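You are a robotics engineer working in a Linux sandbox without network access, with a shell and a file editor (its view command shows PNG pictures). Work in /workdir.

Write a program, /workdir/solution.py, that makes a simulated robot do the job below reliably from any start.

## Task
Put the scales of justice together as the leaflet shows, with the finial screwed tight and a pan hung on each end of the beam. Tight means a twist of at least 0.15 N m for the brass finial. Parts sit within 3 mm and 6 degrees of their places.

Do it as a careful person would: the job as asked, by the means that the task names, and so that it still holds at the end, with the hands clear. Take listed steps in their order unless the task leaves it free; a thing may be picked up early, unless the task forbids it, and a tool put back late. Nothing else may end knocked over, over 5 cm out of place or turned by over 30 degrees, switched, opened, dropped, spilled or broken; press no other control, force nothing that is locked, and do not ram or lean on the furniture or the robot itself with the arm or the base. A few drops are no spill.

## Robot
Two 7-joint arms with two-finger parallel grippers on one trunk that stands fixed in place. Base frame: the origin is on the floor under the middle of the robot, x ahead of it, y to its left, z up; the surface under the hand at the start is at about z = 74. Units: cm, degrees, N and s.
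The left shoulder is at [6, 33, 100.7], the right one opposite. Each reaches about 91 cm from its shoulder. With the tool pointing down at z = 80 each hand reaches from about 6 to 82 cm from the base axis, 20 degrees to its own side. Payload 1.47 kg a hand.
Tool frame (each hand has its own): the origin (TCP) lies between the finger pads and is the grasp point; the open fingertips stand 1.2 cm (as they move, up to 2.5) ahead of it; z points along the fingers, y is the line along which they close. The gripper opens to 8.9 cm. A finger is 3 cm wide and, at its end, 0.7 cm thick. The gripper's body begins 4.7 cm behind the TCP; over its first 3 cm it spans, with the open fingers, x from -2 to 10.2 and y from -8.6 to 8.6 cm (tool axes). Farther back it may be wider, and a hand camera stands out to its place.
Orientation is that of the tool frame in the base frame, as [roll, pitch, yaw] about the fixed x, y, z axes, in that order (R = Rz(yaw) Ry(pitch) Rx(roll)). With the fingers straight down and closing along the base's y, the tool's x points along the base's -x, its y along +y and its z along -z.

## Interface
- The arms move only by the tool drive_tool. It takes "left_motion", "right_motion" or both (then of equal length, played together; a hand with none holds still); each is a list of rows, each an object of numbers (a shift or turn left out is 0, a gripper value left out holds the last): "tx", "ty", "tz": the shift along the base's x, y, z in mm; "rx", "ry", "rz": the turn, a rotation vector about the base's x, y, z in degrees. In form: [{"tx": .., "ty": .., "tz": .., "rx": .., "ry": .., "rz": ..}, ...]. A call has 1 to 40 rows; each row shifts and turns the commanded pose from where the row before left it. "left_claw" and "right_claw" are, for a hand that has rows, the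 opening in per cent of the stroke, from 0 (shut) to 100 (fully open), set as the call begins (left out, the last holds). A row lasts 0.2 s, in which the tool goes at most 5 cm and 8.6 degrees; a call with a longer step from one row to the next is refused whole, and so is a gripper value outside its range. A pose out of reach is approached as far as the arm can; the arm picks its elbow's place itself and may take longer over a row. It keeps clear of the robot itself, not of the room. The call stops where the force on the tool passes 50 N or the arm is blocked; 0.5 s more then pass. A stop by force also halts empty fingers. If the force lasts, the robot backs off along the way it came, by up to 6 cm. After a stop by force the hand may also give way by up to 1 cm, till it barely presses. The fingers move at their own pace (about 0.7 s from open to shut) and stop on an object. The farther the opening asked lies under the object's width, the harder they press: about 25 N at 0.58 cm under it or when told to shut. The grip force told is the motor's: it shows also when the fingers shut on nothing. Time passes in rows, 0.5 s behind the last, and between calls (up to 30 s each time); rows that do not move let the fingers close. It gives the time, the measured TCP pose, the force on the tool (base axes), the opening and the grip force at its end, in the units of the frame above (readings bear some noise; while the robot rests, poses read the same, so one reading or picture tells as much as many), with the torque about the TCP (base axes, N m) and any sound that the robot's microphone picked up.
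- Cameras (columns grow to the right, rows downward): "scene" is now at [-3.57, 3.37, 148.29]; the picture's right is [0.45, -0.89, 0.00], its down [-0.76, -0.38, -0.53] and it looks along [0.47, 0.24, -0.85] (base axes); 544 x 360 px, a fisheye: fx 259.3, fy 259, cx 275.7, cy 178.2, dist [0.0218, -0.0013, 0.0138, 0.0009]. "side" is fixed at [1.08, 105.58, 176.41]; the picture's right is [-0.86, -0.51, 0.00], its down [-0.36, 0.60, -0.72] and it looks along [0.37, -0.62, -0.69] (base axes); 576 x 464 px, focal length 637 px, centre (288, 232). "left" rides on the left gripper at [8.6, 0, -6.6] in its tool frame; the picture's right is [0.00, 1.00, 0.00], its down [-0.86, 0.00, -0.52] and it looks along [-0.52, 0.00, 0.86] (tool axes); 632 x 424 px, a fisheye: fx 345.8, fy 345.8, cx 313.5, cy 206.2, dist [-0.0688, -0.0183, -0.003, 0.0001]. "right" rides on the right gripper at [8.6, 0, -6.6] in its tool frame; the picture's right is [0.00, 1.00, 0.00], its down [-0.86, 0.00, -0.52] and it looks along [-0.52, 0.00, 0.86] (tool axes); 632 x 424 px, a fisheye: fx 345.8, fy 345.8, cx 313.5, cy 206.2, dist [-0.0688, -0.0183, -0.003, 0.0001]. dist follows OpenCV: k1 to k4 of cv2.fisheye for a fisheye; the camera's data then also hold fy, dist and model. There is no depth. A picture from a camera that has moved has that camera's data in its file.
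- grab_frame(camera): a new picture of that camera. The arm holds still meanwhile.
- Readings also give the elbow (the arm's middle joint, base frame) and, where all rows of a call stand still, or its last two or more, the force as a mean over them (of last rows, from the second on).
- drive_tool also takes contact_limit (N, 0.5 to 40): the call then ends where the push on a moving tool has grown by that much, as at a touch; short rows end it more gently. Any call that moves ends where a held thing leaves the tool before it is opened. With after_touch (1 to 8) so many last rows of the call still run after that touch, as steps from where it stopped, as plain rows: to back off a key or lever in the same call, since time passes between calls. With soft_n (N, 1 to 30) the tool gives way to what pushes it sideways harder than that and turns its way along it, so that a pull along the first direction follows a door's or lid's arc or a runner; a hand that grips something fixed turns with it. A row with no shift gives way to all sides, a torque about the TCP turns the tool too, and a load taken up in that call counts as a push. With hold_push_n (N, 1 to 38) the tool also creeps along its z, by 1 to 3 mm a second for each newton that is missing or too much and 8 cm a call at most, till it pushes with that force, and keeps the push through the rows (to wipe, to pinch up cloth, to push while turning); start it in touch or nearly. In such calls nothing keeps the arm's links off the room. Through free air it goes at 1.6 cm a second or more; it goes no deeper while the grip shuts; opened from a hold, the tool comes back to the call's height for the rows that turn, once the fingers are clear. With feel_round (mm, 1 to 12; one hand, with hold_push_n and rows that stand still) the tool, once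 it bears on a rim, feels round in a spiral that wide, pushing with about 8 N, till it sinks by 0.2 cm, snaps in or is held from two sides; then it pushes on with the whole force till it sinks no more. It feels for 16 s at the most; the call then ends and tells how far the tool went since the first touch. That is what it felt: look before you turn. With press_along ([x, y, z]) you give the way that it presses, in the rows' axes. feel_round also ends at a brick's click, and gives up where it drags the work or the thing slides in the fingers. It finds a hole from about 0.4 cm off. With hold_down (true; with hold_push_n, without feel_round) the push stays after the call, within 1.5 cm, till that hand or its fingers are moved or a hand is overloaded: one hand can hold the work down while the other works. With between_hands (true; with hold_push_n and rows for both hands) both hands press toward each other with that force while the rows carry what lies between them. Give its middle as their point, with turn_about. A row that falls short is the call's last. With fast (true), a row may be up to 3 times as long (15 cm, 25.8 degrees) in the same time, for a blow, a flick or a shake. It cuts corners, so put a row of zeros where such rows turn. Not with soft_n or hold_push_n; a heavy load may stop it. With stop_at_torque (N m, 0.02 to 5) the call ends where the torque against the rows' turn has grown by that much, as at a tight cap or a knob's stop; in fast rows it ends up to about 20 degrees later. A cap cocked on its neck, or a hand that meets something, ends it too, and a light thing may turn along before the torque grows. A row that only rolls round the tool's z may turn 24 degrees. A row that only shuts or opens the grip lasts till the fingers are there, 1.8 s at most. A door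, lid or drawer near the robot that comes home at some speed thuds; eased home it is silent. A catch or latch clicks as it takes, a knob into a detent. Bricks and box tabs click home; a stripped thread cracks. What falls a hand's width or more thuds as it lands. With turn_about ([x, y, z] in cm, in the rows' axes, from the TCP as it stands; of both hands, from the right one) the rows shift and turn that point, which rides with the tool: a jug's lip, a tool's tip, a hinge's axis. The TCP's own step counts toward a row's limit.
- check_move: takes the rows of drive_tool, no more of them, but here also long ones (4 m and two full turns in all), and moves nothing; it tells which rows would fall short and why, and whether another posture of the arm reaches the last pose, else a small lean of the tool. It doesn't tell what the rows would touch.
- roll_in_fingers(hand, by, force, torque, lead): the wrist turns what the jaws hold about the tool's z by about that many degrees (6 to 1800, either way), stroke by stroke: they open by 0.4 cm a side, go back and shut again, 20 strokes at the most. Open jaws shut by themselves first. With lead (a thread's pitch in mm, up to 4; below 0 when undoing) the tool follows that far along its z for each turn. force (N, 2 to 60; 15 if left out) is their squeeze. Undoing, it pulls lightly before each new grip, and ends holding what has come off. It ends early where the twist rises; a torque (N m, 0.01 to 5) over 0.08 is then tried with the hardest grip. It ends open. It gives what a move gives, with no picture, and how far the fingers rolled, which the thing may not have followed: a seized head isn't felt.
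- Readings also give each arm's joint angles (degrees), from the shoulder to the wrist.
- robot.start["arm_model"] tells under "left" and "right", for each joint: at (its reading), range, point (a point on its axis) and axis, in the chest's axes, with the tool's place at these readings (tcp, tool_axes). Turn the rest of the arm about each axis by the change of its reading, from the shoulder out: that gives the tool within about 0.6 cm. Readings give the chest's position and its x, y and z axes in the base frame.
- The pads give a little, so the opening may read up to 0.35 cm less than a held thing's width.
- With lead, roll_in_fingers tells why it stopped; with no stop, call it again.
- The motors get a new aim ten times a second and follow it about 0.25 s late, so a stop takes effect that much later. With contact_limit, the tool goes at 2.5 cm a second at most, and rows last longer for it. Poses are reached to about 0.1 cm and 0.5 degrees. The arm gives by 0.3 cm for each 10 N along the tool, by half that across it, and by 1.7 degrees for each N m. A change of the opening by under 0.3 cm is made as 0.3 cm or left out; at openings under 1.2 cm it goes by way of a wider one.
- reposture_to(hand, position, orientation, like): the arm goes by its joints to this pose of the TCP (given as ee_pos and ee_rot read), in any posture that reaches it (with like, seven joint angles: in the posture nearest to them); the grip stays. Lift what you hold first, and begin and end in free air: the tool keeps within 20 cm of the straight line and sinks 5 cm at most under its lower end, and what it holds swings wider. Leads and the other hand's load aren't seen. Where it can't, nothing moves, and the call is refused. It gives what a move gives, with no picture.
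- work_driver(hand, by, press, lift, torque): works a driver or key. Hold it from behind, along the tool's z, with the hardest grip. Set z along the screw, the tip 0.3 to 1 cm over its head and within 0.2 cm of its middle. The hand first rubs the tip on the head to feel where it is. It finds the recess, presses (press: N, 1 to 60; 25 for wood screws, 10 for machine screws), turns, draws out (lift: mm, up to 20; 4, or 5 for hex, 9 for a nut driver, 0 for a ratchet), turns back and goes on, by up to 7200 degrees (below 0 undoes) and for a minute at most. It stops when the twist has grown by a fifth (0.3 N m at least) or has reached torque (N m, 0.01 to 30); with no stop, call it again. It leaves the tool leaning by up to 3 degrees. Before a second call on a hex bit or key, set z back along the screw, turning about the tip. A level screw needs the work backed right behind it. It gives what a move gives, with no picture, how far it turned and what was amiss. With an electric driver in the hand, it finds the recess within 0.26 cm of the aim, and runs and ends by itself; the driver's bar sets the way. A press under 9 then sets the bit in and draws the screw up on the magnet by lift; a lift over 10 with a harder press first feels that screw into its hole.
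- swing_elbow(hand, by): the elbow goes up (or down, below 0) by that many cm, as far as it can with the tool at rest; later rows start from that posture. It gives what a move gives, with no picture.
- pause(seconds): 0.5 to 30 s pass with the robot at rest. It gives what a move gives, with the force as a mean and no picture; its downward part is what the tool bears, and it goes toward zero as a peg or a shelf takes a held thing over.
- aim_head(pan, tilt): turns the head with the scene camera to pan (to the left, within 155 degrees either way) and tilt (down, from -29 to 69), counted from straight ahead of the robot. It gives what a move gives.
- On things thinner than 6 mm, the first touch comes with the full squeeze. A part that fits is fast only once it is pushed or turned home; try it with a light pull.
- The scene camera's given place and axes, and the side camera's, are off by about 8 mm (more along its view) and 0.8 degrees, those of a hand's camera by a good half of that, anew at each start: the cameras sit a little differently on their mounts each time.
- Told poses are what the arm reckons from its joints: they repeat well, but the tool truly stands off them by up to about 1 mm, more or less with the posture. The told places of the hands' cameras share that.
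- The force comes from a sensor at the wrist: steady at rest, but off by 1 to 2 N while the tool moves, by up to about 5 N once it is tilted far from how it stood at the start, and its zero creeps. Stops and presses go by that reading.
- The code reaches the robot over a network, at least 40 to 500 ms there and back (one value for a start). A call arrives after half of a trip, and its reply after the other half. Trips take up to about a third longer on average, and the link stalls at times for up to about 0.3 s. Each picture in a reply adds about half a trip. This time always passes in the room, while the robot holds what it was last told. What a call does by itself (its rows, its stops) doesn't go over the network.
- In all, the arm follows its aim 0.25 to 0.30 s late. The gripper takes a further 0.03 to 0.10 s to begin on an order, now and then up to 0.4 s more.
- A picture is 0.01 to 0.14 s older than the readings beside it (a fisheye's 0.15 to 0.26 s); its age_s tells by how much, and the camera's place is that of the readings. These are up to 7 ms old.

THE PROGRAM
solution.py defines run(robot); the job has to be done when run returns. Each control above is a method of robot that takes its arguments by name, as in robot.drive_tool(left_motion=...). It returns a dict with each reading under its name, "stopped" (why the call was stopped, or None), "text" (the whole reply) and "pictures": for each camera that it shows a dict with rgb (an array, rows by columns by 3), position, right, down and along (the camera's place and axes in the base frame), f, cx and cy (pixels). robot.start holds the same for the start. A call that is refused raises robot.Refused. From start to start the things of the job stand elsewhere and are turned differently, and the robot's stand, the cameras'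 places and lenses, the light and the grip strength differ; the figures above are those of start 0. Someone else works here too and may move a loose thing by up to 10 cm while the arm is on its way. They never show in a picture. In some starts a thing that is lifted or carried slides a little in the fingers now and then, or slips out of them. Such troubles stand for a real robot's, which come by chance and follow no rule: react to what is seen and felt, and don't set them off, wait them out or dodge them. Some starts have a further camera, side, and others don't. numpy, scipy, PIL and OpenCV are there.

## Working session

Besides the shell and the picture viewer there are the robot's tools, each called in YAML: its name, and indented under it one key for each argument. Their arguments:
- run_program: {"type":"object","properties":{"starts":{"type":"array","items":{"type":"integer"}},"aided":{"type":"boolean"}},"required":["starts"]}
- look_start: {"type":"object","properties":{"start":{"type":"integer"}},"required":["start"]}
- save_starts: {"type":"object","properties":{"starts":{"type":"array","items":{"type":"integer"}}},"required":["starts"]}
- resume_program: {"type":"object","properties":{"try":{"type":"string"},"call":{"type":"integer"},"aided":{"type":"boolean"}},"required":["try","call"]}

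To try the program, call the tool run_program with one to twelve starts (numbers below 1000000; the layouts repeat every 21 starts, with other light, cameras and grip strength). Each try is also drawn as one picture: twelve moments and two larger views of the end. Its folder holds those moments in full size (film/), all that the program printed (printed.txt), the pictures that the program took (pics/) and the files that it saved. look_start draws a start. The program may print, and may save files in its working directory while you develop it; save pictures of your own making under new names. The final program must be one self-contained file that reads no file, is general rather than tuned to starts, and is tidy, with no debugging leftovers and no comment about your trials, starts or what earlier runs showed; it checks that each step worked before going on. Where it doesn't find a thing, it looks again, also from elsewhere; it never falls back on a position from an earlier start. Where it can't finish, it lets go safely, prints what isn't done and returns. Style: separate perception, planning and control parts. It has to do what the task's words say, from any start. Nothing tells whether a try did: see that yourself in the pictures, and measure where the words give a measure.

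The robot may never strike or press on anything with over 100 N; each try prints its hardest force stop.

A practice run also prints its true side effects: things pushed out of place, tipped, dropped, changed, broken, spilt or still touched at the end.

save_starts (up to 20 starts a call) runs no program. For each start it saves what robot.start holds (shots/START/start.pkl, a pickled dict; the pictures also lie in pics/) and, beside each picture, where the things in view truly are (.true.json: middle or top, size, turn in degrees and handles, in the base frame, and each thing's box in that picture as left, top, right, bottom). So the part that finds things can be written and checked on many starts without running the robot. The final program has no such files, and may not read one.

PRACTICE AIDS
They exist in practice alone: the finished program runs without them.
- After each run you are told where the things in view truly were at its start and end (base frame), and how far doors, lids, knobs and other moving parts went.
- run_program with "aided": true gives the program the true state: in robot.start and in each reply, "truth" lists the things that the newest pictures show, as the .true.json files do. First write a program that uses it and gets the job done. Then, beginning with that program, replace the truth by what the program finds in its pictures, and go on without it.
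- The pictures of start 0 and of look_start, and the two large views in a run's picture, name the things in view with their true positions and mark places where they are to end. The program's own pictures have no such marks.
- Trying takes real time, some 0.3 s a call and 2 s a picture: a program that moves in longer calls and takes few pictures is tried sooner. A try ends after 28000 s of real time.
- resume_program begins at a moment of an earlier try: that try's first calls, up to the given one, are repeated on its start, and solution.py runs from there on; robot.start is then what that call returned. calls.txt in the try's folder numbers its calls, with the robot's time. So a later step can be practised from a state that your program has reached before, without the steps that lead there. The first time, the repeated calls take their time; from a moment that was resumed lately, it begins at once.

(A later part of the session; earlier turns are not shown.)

View /workdir/v/all0.png

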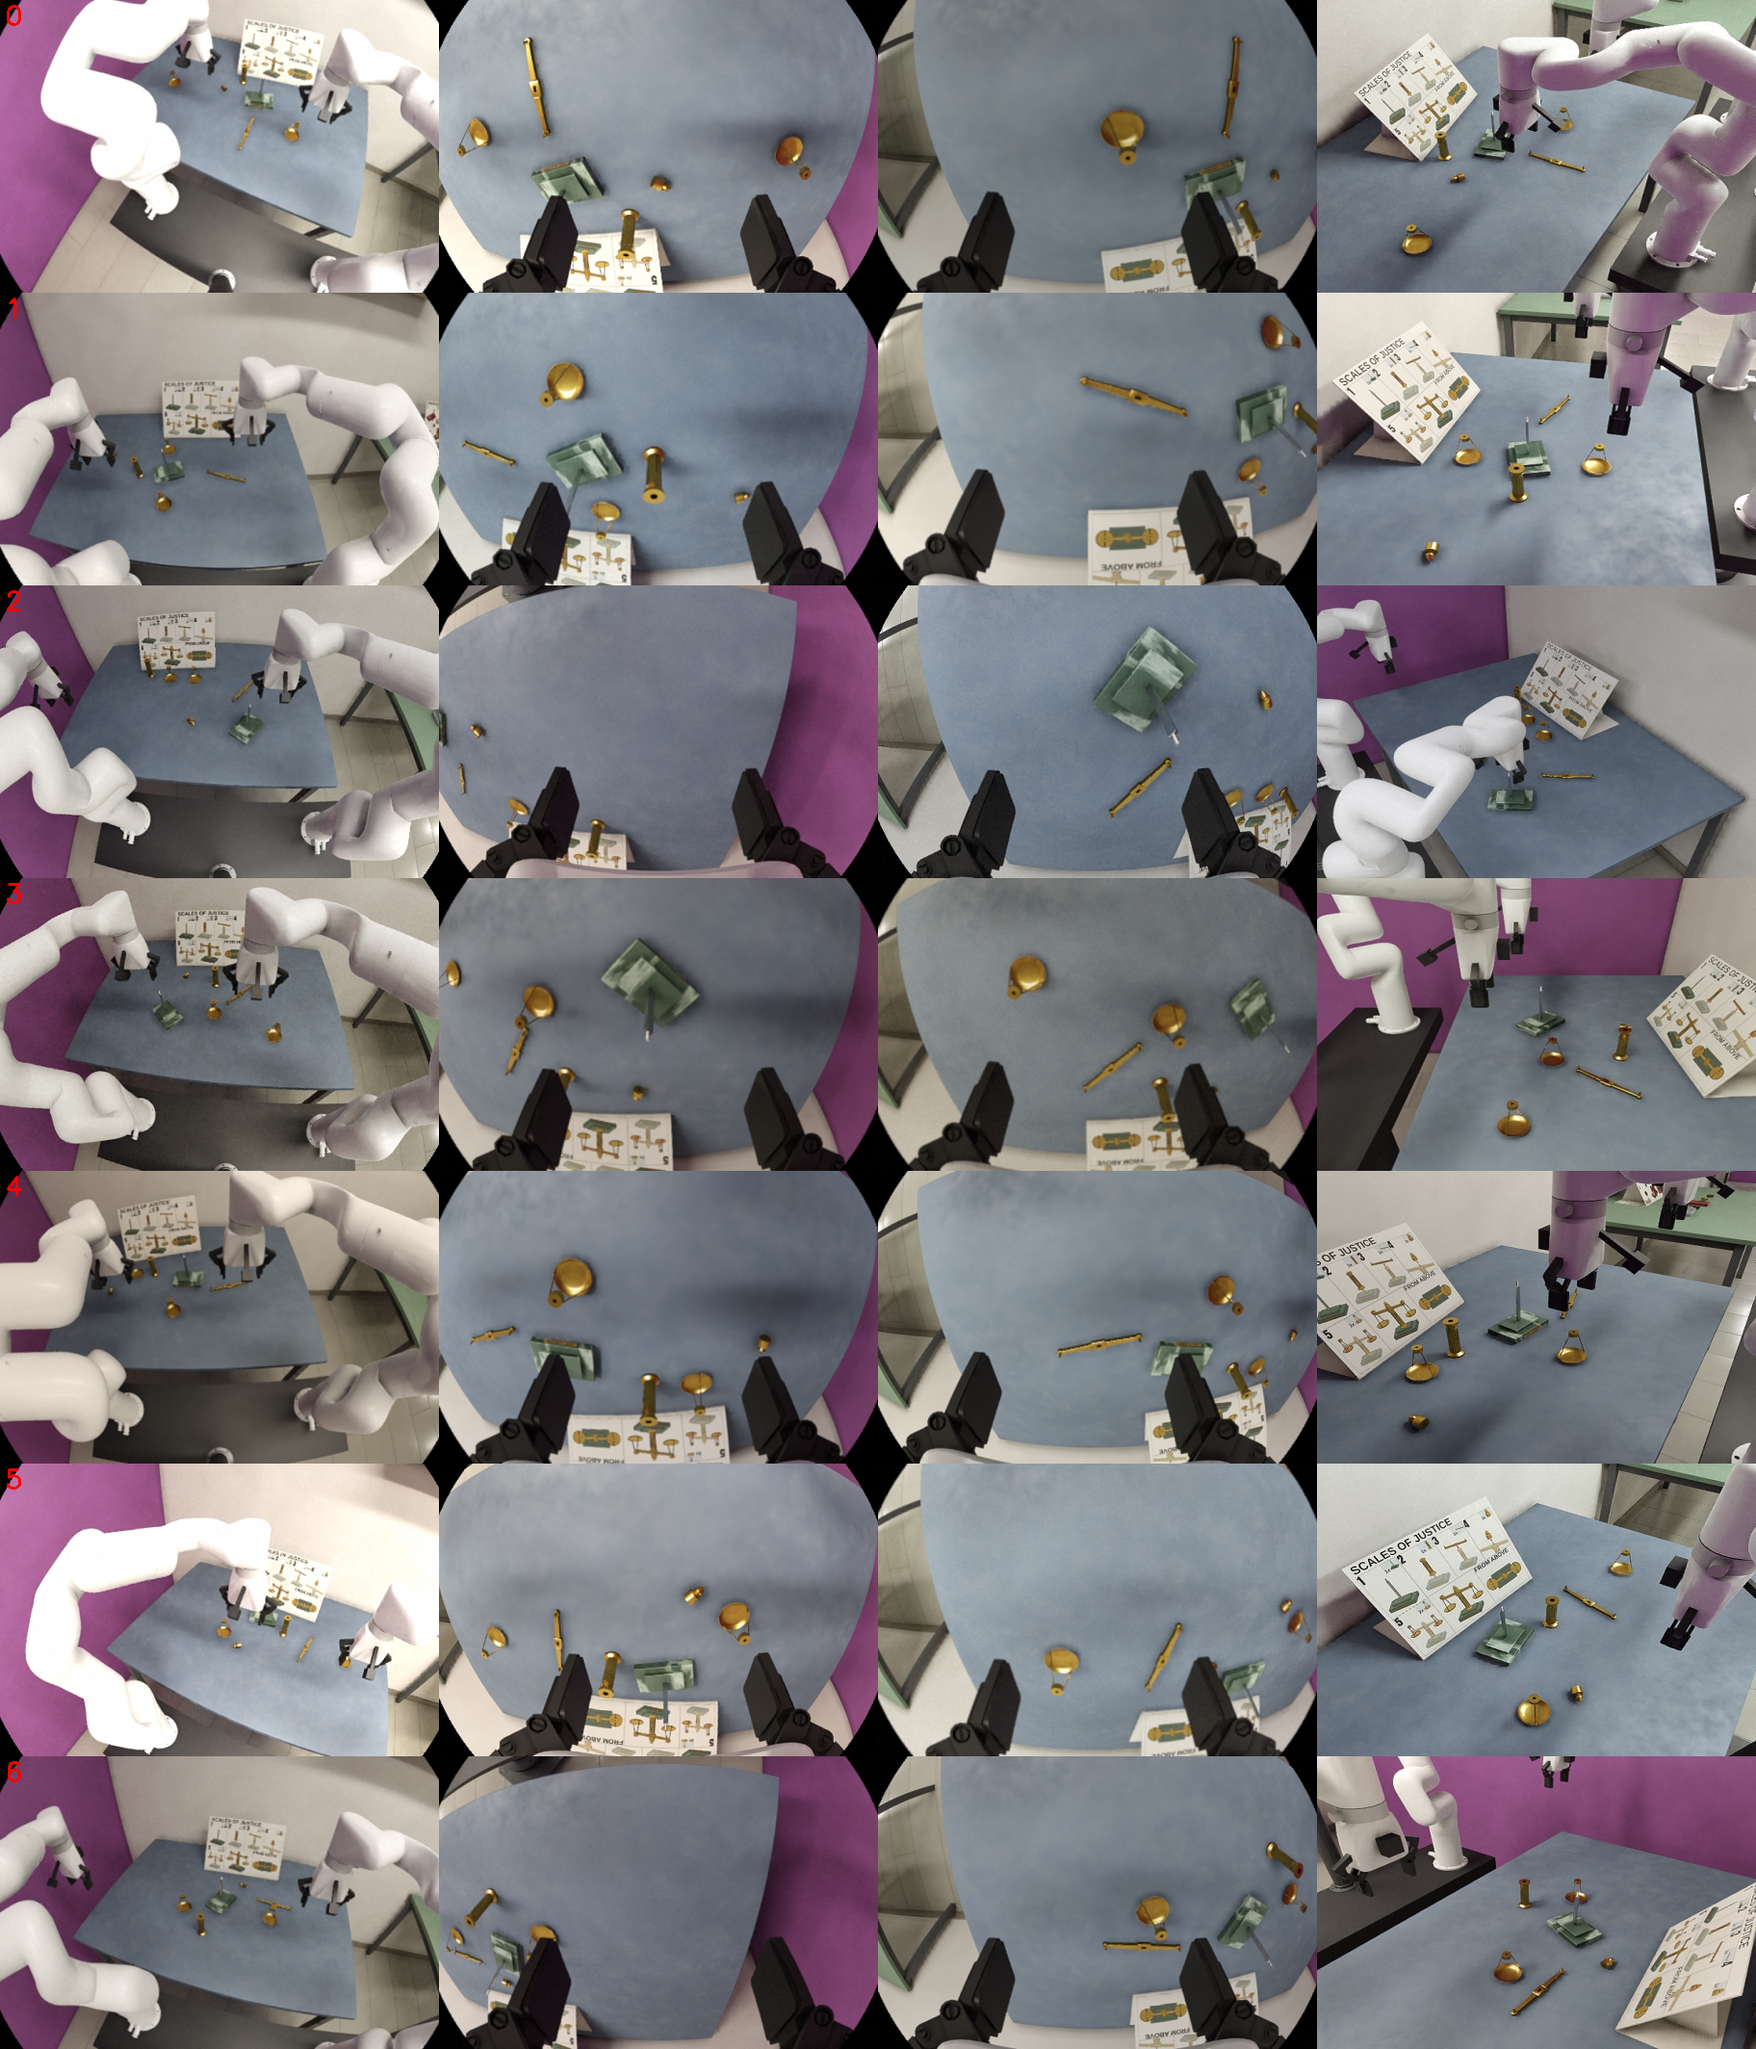

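```bash
cd /workdir && cat > base.py <<'EOF'
import numpy as np, cv2, pickle, os
from scipy.spatial.transform import Rotation as Rot
def Rof(e): return Rot.from_euler('xyz',e,degrees=True).as_matrix()
def Eof(R): return Rot.from_matrix(R).as_euler('xyz',degrees=True)
def unit(v): v=np.asarray(v,float); return v/np.linalg.norm(v)
def frame(z,x):
    z=unit(z); x=np.asarray(x,float); x=unit(x-z*(x@z)); return np.column_stack([x,np.cross(z,x),z])
def down(yaw,tilt=0):
    a=np.radians(yaw); t=np.radians(tilt)
    h=np.array([np.cos(a),np.sin(a),0]); 
    return frame(h*np.sin(t)+np.array([0,0,-np.cos(t)]), -h*np.cos(t)+np.array([0,0,-np.sin(t)]))
CAMP=np.array([8.6,0,-6.6]); CAMA=unit([-0.52,0,0.86])
class Bot:
    def __init__(s,robot):
        s.r=robot; s.last=robot.start; s.log=[]
    def pose(s,h): return np.array(s.last[h+'_ee_pos']),Rof(s.last[h+'_ee_rot'])
    def call(s,name,**k):
        r=getattr(s.r,name)(**k)
        if 'left_ee_pos' in r: s.last=r
        return r
    def rows(s,h,p,R,step=4.0,turn=8.0,n=None):
        p0,R0=s.pose(h)
        d=np.asarray(p)-p0; w=Rot.from_matrix(R@R0.T).as_rotvec(degrees=True)
        n=n or max(1,int(np.ceil(max(np.linalg.norm(d)/step,np.linalg.norm(w)/turn))))
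        return [dict(tx=d[0]*10/n,ty=d[1]*10/n,tz=d[2]*10/n,rx=w[0]/n,ry=w[1]/n,rz=w[2]/n) for _ in range(n)]
    def move(s,h,p,R=None,claw=None,step=4.0,turn=8.0,**k):
        if R is None: R=s.pose(h)[1]
        rows=s.rows(h,p,R,step,turn)
        if claw is not None: k[h+'_claw']=claw
        for i in range(0,len(rows),40):
            r=s.call('drive_tool',**{h+'_motion':rows[i:i+40]},**k)
        p1,R1=s.pose(h)
        print('move',h,np.round(p,2),'err',np.round(p1-p,2),round(np.degrees(Rot.from_matrix(R1@R.T).magnitude()),2),'F',r[h+'_contact_force'],'w',r[h+'_grip_width'],'stop',r['stopped'],'J',r[h+'_joint angles'],'pics',list(r.get('pictures',{})))
        return r
    def grab(s,c,tag=''):
        r=s.call('grab_frame',camera=c)
        p=dict(r['pictures'][c]); p['tag']=tag; p['cam']=c; p['truth']=r.get('truth')
        if c in('left','right'): p['tcp']=s.pose(c)
        s.log.append(p); return p
    def look(s,h,target,dist,R,tag=''):
        cam=np.asarray(target)-R@CAMA*dist
        s.move(h,cam-R@CAMP,R)
        s.call('pause',seconds=0.5)
        return s.grab(h,tag)
    def dump(s,name='log.pkl'): pickle.dump(s.log,open(name,'wb'))
EOF
cat > exp1.py <<'EOF'
def run(robot):
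    import os,sys
    print(os.getcwd(), os.listdir('.'), os.path.exists('/workdir/base.py'))
    b=Bot(robot)
    print([m for m in dir(robot) if not m.startswith('_')])
    r=b.move('right',[40,-30,105],down(0)); print(r['text'])
    h='left'
    p=b.look(h,[66.5,37.7,75.2],18,down(0),'finial'); print(b.last['text'])
    b.look(h,[66.5,37.7,75.2],15,down(56,0),'finial')
    b.move(h,[60,37,100],down(0))
    b.look(h,[93,25,88],30,down(0,30),'leaflet')
    b.look(h,[93,32,88],22,down(0,30),'leaflet')
    b.look(h,[93,18,88],22,down(0,30),'leaflet')
    b.move(h,[60,30,105],down(0))
    b.look(h,[76.3,30.8,82],20,down(0),'column')
    b.look(h,[66.9,18.4,87],20,down(0),'plinth')
    b.look(h,[66.9,18.4,90],16,down(-60),'plinth')
    b.move(h,[50,20,105],down(0))
    b.look(h,[46.7,16.6,75],20,down(-90),'beam')
    b.look(h,[46.7,16.6,75],20,down(0,-20),'beam')
    b.move(h,[55,50,100],down(0))
    b.look(h,[59.5,62.9,79],19,down(0),'pan')
    b.look(h,[59.5,62.9,79],19,down(66,25),'pan')
    b.look(h,[59.5,62.9,82],16,down(66,-25),'pan')
    b.dump()
EOF
cat base.py exp1.py > solution.py
```

```text
(no output)
```

run_program:
  starts: [0]
  aided: true

```text
start 0: the program ran to its end; ended at 65 s after 44 calls; force stops 0; side effects: none; picture: runs/003_start0/film.png
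truly, at the start (base frame, cm): marble plinth middle [66.9, 18.4, 82.2], turned -72.0 degrees; reeded column middle [76.3, 30.8, 79.5], turned -131.0 degrees; balance beam middle [46.7, 16.6, 75.2], turned 3.0 degrees; hanging pan middle [59.5, 62.9, 78.3], turned -24.0 degrees; hanging pan middle [54.7, -2.0, 78.3], turned 138.0 degrees; brass finial middle [66.5, 37.7, 75.2], turned 56.0 degrees
truly, at the end (base frame, cm): marble plinth middle [66.9, 18.4, 82.2], turned -72.0 degrees; reeded column middle [76.3, 30.8, 79.5], turned -131.0 degrees; balance beam middle [46.7, 16.6, 75.2], turned 3.0 degrees; hanging pan middle [59.5, 62.9, 78.3], turned -24.0 degrees; hanging pan middle [54.7, -2.0, 78.3], turned 138.0 degrees; brass finial middle [66.5, 37.7, 75.2], turned 56.0 degrees
hest axes: [[1.0, 0.0, 0.0], [0.0, 1.0, 0.0], [0.0, 0.0, 1.0]]
head pan, tilt: [27.0, 58.1]
move left [66.97 38.4  81.44] err [-0.44 -0.23  0.85] 18.9 F [0.0, 0.2, 0.0] w 8.88 stop None J [-135.0, -84.8, 86.0, 86.5, 85.0, 94.2, 175.2] pics []
move left [ 60  37 100] err [-0.07 -0.05  0.01] 0.14 F [-0.1, -0.4, -0.3] w 8.88 stop None J [-127.3, -69.9, 72.3, 90.4, 68.8, 106.3, 136.0] pics []
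move left [ 77.47  25.   101.06] err [ 0.02  0.04 -0.11] 0.4 F [0.0, -0.3, 0.0] w 8.88 stop None J [-126.6, -77.1, 76.4, 78.1, 93.6, 79.3, 153.0] pics []
move left [84.48 32.   97.2 ] err [ 0.04 -0.19 -0.04] 0.2 F [0.0, -0.1, 0.0] w 8.88 stop None J [-146.7, -78.6, 82.8, 56.7, 96.7, 74.9, 155.1] pics []
move left [84.48 18.   97.2 ] err [0.   0.15 0.07] 0.37 F [0.3, 0.5, -0.1] w 8.88 stop None J [-141.2, -79.4, 81.8, 47.1, 92.3, 73.6, 170.9] pics []
move left [ 60  30 105] err [ 0.04 -0.08 -0.03] 0.44 F [0.0, 0.2, 0.1] w 8.88 stop None J [-123.9, -67.8, 67.9, 82.8, 69.2, 112.9, 145.0] pics []
move left [74.55 30.8  92.51] err [-0.07  0.13 -0.  ] 0.17 F [0.0, 0.1, 0.4] w 8.88 stop None J [-152.8, -74.9, 87.3, 45.0, 80.9, 102.6, 160.7] pics []
move left [65.15 18.4  97.51] err [-0.01  0.06 -0.07] 0.14 F [0.3, 0.3, -0.1] w 8.88 stop None J [-122.0, -72.6, 77.3, 73.4, 76.2, 106.5, 160.6] pics []
move left [67.06 18.12 97.09] err [-0.02  0.13 -0.06] 0.3 F [0.0, 0.1, 0.0] w 8.88 stop None J [-126.3, -70.7, 81.9, 66.7, 74.7, 104.8, 103.8] pics []
move left [ 50  20 105] err [-0.03 -0.02 -0.04] 0.25 F [0.1, 0.0, 0.1] w 8.88 stop None J [-99.2, -73.6, 58.0, 101.7, 65.3, 116.1, 148.5] pics []
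move left [46.7  18.35 85.51] err [ 0.05 -0.01 -0.05] 0.37 F [-0.4, 0.0, 0.0] w 8.88 stop None J [-81.6, -81.5, 78.6, 127.5, 76.3, 93.4, 59.8] pics []
move left [48.65 16.6  85.48] err [0.03 0.06 0.11] 0.36 F [0.2, -0.1, -0.2] w 8.88 stop None J [-101.4, -82.6, 80.5, 102.5, 71.6, 115.2, 152.0] pics []
move left [ 55  50 100] err [ 0.01 -0.2  -0.16] 0.14 F [0.1, 0.0, -0.2] w 8.88 stop None J [-137.4, -68.3, 72.0, 96.1, 65.6, 104.3, 120.0] pics []
move left [58.27 62.9  88.66] err [0.02 0.09 0.09] 0.14 F [0.2, -0.3, 0.2] w 8.88 stop None J [-159.9, -74.1, 87.3, 84.5, 74.3, 94.1, 114.7] pics []
move left [57.39 58.15 87.23] err [ 0.    0.33 -0.05] 4.22 F [0.1, -0.2, -0.1] w 8.88 stop None J [-133.8, -94.2, 78.8, 113.3, 90.6, 78.3, 175.1] pics []
move left [60.84 65.9  88.29] err [-2.67 -5.9  -0.89] 38.53 F [0.2, 0.1, 0.0] w 8.88 stop None J [-145.7, -94.2, 74.0, 102.6, 91.6, 93.2, 175.4] pics []
```

```bash
cd /workdir && ls runs/003_start0 runs/003_start0/* && head -c 3500 runs/003_start0/printed.txt; cat runs/003_start0/calls.txt | head -20
```

```text
runs/003_start0/calls.txt
runs/003_start0/film.png
runs/003_start0/log.pkl
runs/003_start0/printed.txt
runs/003_start0/solution.py

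runs/003_start0:
calls.txt
film
film.png
log.pkl
pics
printed.txt
solution.py

runs/003_start0/film:
00_0s.png
01_6s.png
02_12s.png
03_17s.png
04_23s.png
05_29s.png
06_36s.png
07_43s.png
08_49s.png
09_56s.png
10_62s.png
11_65s.png

runs/003_start0/pics:
000_left.json
000_left.png
000_right.json
000_right.png
000_scene.json
000_scene.png
000_side.json
000_side.png
005_left.json
005_left.png
009_left.json
009_left.png
014_left.json
014_left.png
017_left.json
017_left.png
021_left.json
021_left.png
026_left.json
026_left.png
029_left.json
029_left.png
033_left.json
033_left.png
038_left.json
038_left.png
042_left.json
042_left.png
047_left.json
047_left.png
051_left.json
051_left.png
054_left.json
054_left.png
/workdir/runs/003_start0 ['.link', 'solution.py', 'printed.txt', 'pics'] True
['Refused', 'start']
move right [ 40 -30 105] err [ 0.05  0.03 -0.04] 0.0 F [0.1, 0.1, 0.1] w 8.88 stop None J [18.2, -27.3, -10.4, 128.8, -4.9, 78.2, -170.0] pics []
time_s: 2.8
left_ee_pos: [45.76, 36.99, 102.78]
left_ee_rot: [-180.0, 0.1, 180.0]
left_contact_force: [0.2, -0.1, -0.1]
left_wrist_torque: [0.01, 0.03, 0.0]
left_grip_width: 8.88
left_gripper_force: 0.0
left_joint angles: [-59.1, -23.1, 45.4, 122.2, 16.8, 75.0, 159.4]
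left_elbow: [5.0, 24.11, 129.11]
right_ee_pos: [40.05, -29.97, 104.96]
right_ee_rot: [180.0, 0.0, 180.0]
right_contact_force: [0.1, 0.1, 0.1]
right_wrist_torque: [-0.01, 0.01, -0.01]
right_grip_width: 8.88
right_gripper_force: 0.0
right_joint angles: [18.2, -27.3, -10.4, 128.8, -4.9, 78.2, -170.0]
right_elbow: [-2.1, -36.71, 129.09]
right joints allow a turn about the tool's z of: [360.0, -10.0]
chest position: [0.01, -0.01, 100.69]
chest axes: [[1.0, 0.0, 0.0], [0.0, 1.0, 0.0], [0.0, 0.0, 1.0]]
head pan, tilt: [27.0, 58.1]
move left [65.79 37.7  84.  ] err [ 0.02 -0.1   0.12] 0.1 F [-0.1, 0.1, 0.2] w 8.88 stop None J [-135.5, -60.8, 107.1, 89.6, 59.7, 75.3, 143.3] pics []
time_s: 7.7
left_ee_pos: [65.81, 37.58, 84.13]
left_ee_rot: [-180.0, 0.1, 179.9]
left_contact_force: [0.0, 0.1, 0.0]
left_mean force: [-0.05, 0.15, 0.07]
left_wrist_torque: [-0.02, 0.0, 0.0]
left_grip_width: 8.88
left_gripper_force: 0.2
left_joint angles: [-135.5, -60.8, 107.1, 89.6, 59.7, 75.3, 143.3]
left_elbow: [28.3, 18.1, 113.6]
right_ee_pos: [40.04, -29.97, 104.96]
right_ee_rot: [180.0, 0.0, 180.0]
right_contact_force: [0.1, -0.1, 0.2]
right_mean force: [0.16, 0.04, 0.21]
right_wrist_torque: [0.01, 0.02, 0.0]
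right_grip_width: 8.88
right_gripper_force: 0.1
right_joint angles: [18.2, -27.4, -10.5, 128.8, -4.9, 78.2, -170.0]
right_elbow: [-2.1, -36.71, 129.09]
chest position: [0.01, -0.01, 100.69]
chest axes: [[1.0, 0.0, 0.0], [0.0, 1.0, 0.0], [0.0, 0.0, 1.0]]
head pan, tilt: [27.0, 58.1]
move left [66.97 38.4  81.44] err [-0.44 -0.23  0.85] 18.9 F [0.0, 0.2, 0.0] w 8.88 stop None J [-135.0, -84.8, 86.0, 86.5, 85.0, 94.2, 175.2] pics []
move left [ 60  37 100] err [-0.07 -0.05  0.01] 0.14 F [-0.1, -0.4, -0.3] w 8.88 stop None J [-127.3, -69.9, 72.3, 90.4, 68.8, 106.3, 136.0] pics []
move left [ 77.47  25.   101.06] err [ 0.02  0.04 -0.11] 0.4 F [0.0, -0.3, 0.0] w 8.88 stop None J [-126.6, -77.1, 76.4, 78.1, 93.6, 79.3, 153.0] pics []
move left [84.48 32.   97.2 ] err [ 0.04 -0.19 -0.04] 0.2 F [0.0, -0.1, 0.0] w 8.88 stop None J [-146.7, -78.6, 82.8, 56.7, 96.7, 74.9, 155.1] pics []
move left [84.48 18.   97.2 ] err [0.   0.15 0.07] 0.37 F [0.3, 0.5, -0.1] w 8.88 stop None J [-141.2, -79.4, 81.8, 47.1, 92.3, 73.6, 170.9] pics []
move left [ 60  30 105] err [ 0.04 -0.08 -0.03] 0.44 F [0.0, 0.2, 0.1] w 8.88 stop None J [-123.9, -67.8, 67.9, 82.8, 69.2, 112.9, 145.0] pics []
move left [74.55 30.8  92.51] err [-0.07  0.13 -0.  ] 0.17 F [0.0, 0.1, 0.4] w 8.88 stop None J [-152.8, -74.9, 87.3, 45.0, 80.9, 102.6, 160.7] pics []
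move left [65.15 18.4  97.51] err [-0.01  0.06 -0.07] 0.14 F [0.3, 0.3, -0.1] w 8.88 stop None J [-122.0, -72.6, 77.3, 73.4, 76.2, 106.5, 160.6] pics []
move left [67.06 18.12 97.09] err [-0.02  0.13 -0.06] 0.3 F [0.0, 0.1, 0.0] w 8.88 stop None J [-126.3, -70.7, 81.9, 66.7, 74.7, 104.8, 103.8] pics []
move left [ 50  20 105] err [-0.03 -0.02 -0.04] 0.25 F [0.1, 0.0, 0.1] w 8.88 stop None J [-99.2, -73.6, 58.0, 101.7, 65.3, 116.1, 148.5] pics [1 2.8 s drive_tool
2 6.5 s drive_tool
3 7.7 s pause
4 7.9 s grab_frame
5 10.7 s drive_tool
6 11.9 s pause
7 12.1 s grab_frame
8 13.9 s drive_tool
9 16.0 s drive_tool
10 17.2 s pause
11 17.4 s grab_frame
12 19.6 s drive_tool
13 20.9 s pause
14 21.1 s grab_frame
15 22.7 s drive_tool
16 23.9 s pause
17 24.1 s grab_frame
18 26.6 s drive_tool
19 28.6 s drive_tool
20 29.8 s pause
```

```bash
cd /workdir && cat > mont.py <<'EOF'
import sys,pickle,cv2,numpy as np
def montage(ims,cols,out):
    h=max(i.shape[0] for i in ims); w=max(i.shape[1] for i in ims)
    ims=[np.pad(i,((0,h-i.shape[0]),(0,w-i.shape[1]),(0,0))) for i in ims]
    while len(ims)%cols: ims.append(np.zeros_like(ims[0]))
    cv2.imwrite(out,np.vstack([np.hstack(ims[i:i+cols]) for i in range(0,len(ims),cols)])[:,:,::-1])
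def zoom(im,k,box=None):
    if box: im=im[max(0,box[1]):box[3],max(0,box[0]):box[2]]
    return cv2.resize(im,None,fx=k,fy=k,interpolation=cv2.INTER_CUBIC)
EOF
python3 -c "
from mont import *
L=pickle.load(open('runs/003_start0/log.pkl','rb'))
montage([zoom(L[i]['rgb'][::-1,::-1].copy(),1.6) for i in (3,4)],2,'v/a.png')
montage([L[i]['rgb'] for i in (0,1,5,6,7,8,9,10,11)],3,'v/b.png')
"
```

```text
(no output)
```

View /workdir/v/a.png

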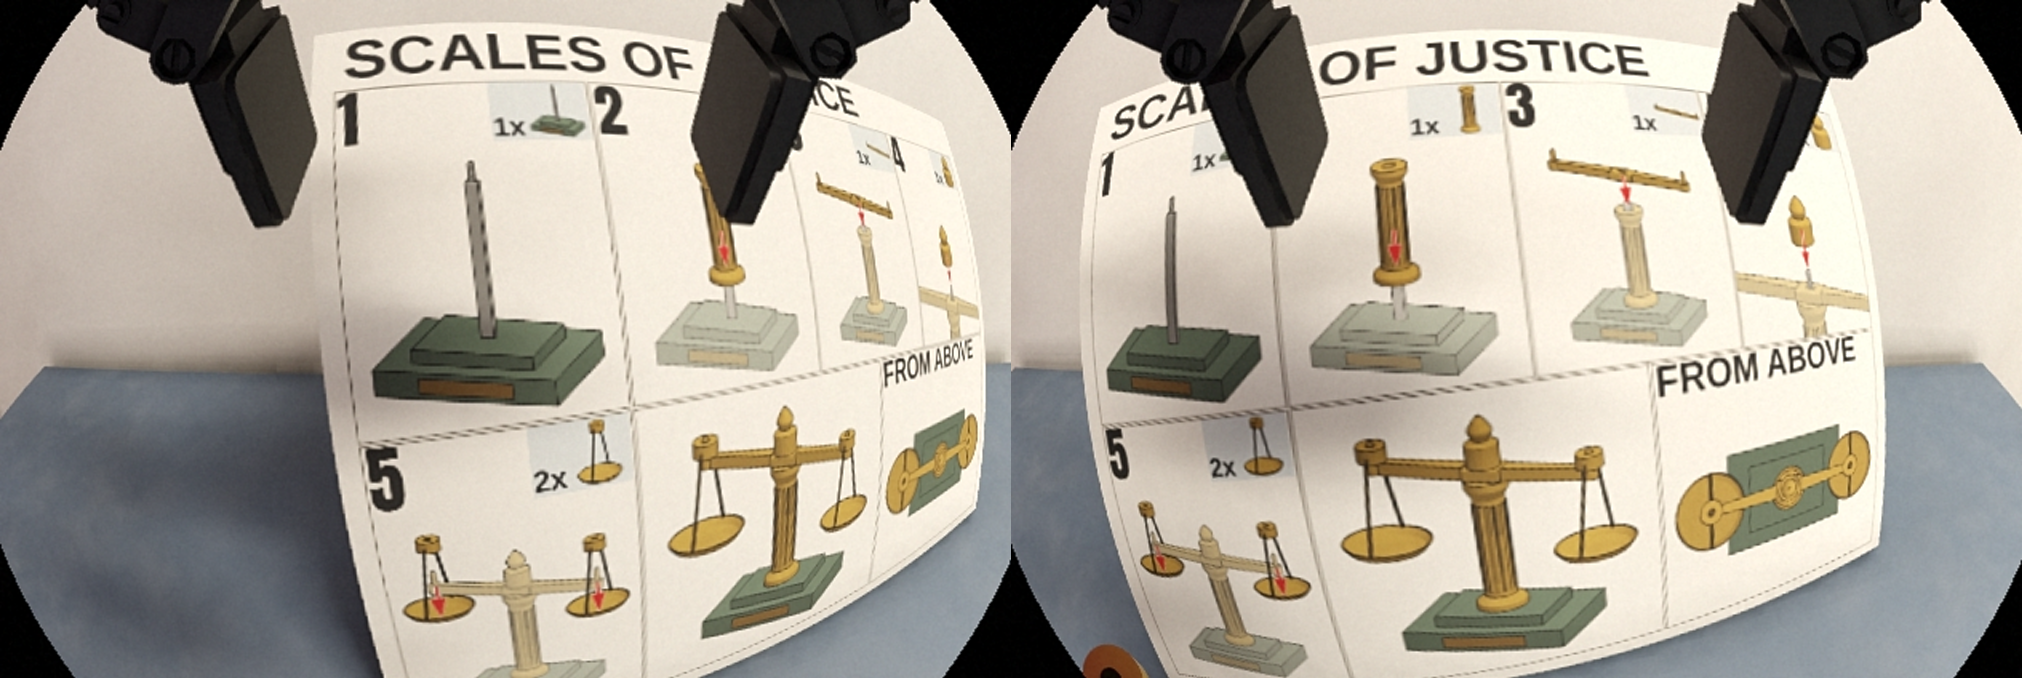

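View /workdir/v/b.png

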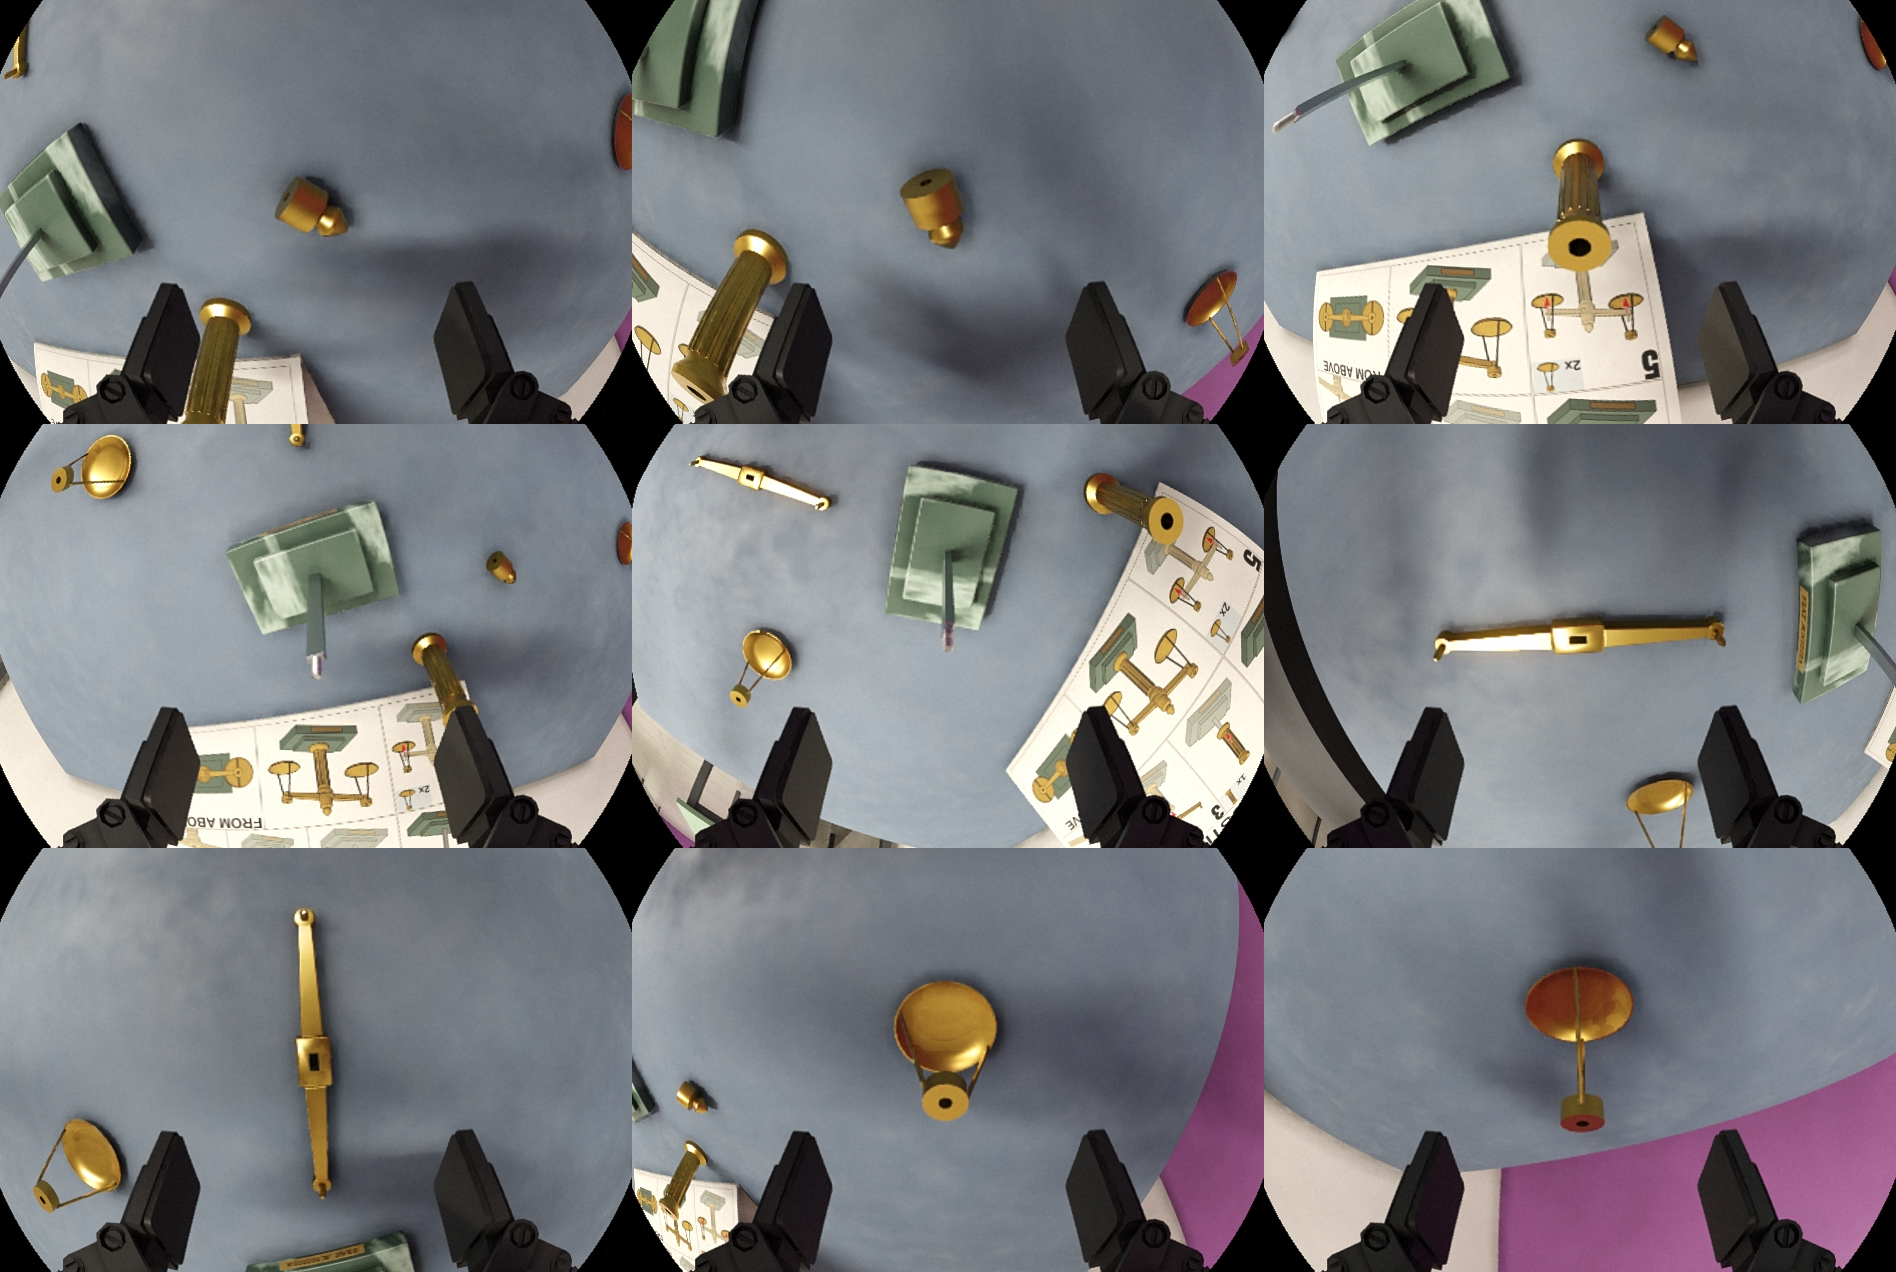

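```bash
cd /workdir && python3 -c "
from mont import *
L=pickle.load(open('runs/003_start0/log.pkl','rb'))
ims=[zoom(L[0]['rgb'],5,(255,150,375,270)),zoom(L[1]['rgb'],5,(240,150,360,270)),zoom(L[6]['rgb'],5,(255,150,375,270)),
zoom(L[7]['rgb'],5,(255,120,375,240)),zoom(L[8]['rgb'],5,(255,150,375,270)),zoom(L[8]['rgb'],5,(150,150,270,270)),
zoom(L[10]['rgb'],5,(255,170,375,290)),zoom(L[11]['rgb'],5,(255,180,375,300)),zoom(L[5]['rgb'],5,(255,170,375,290))]
montage(ims,3,'v/a.png')
"
```

```text
(no output)
```

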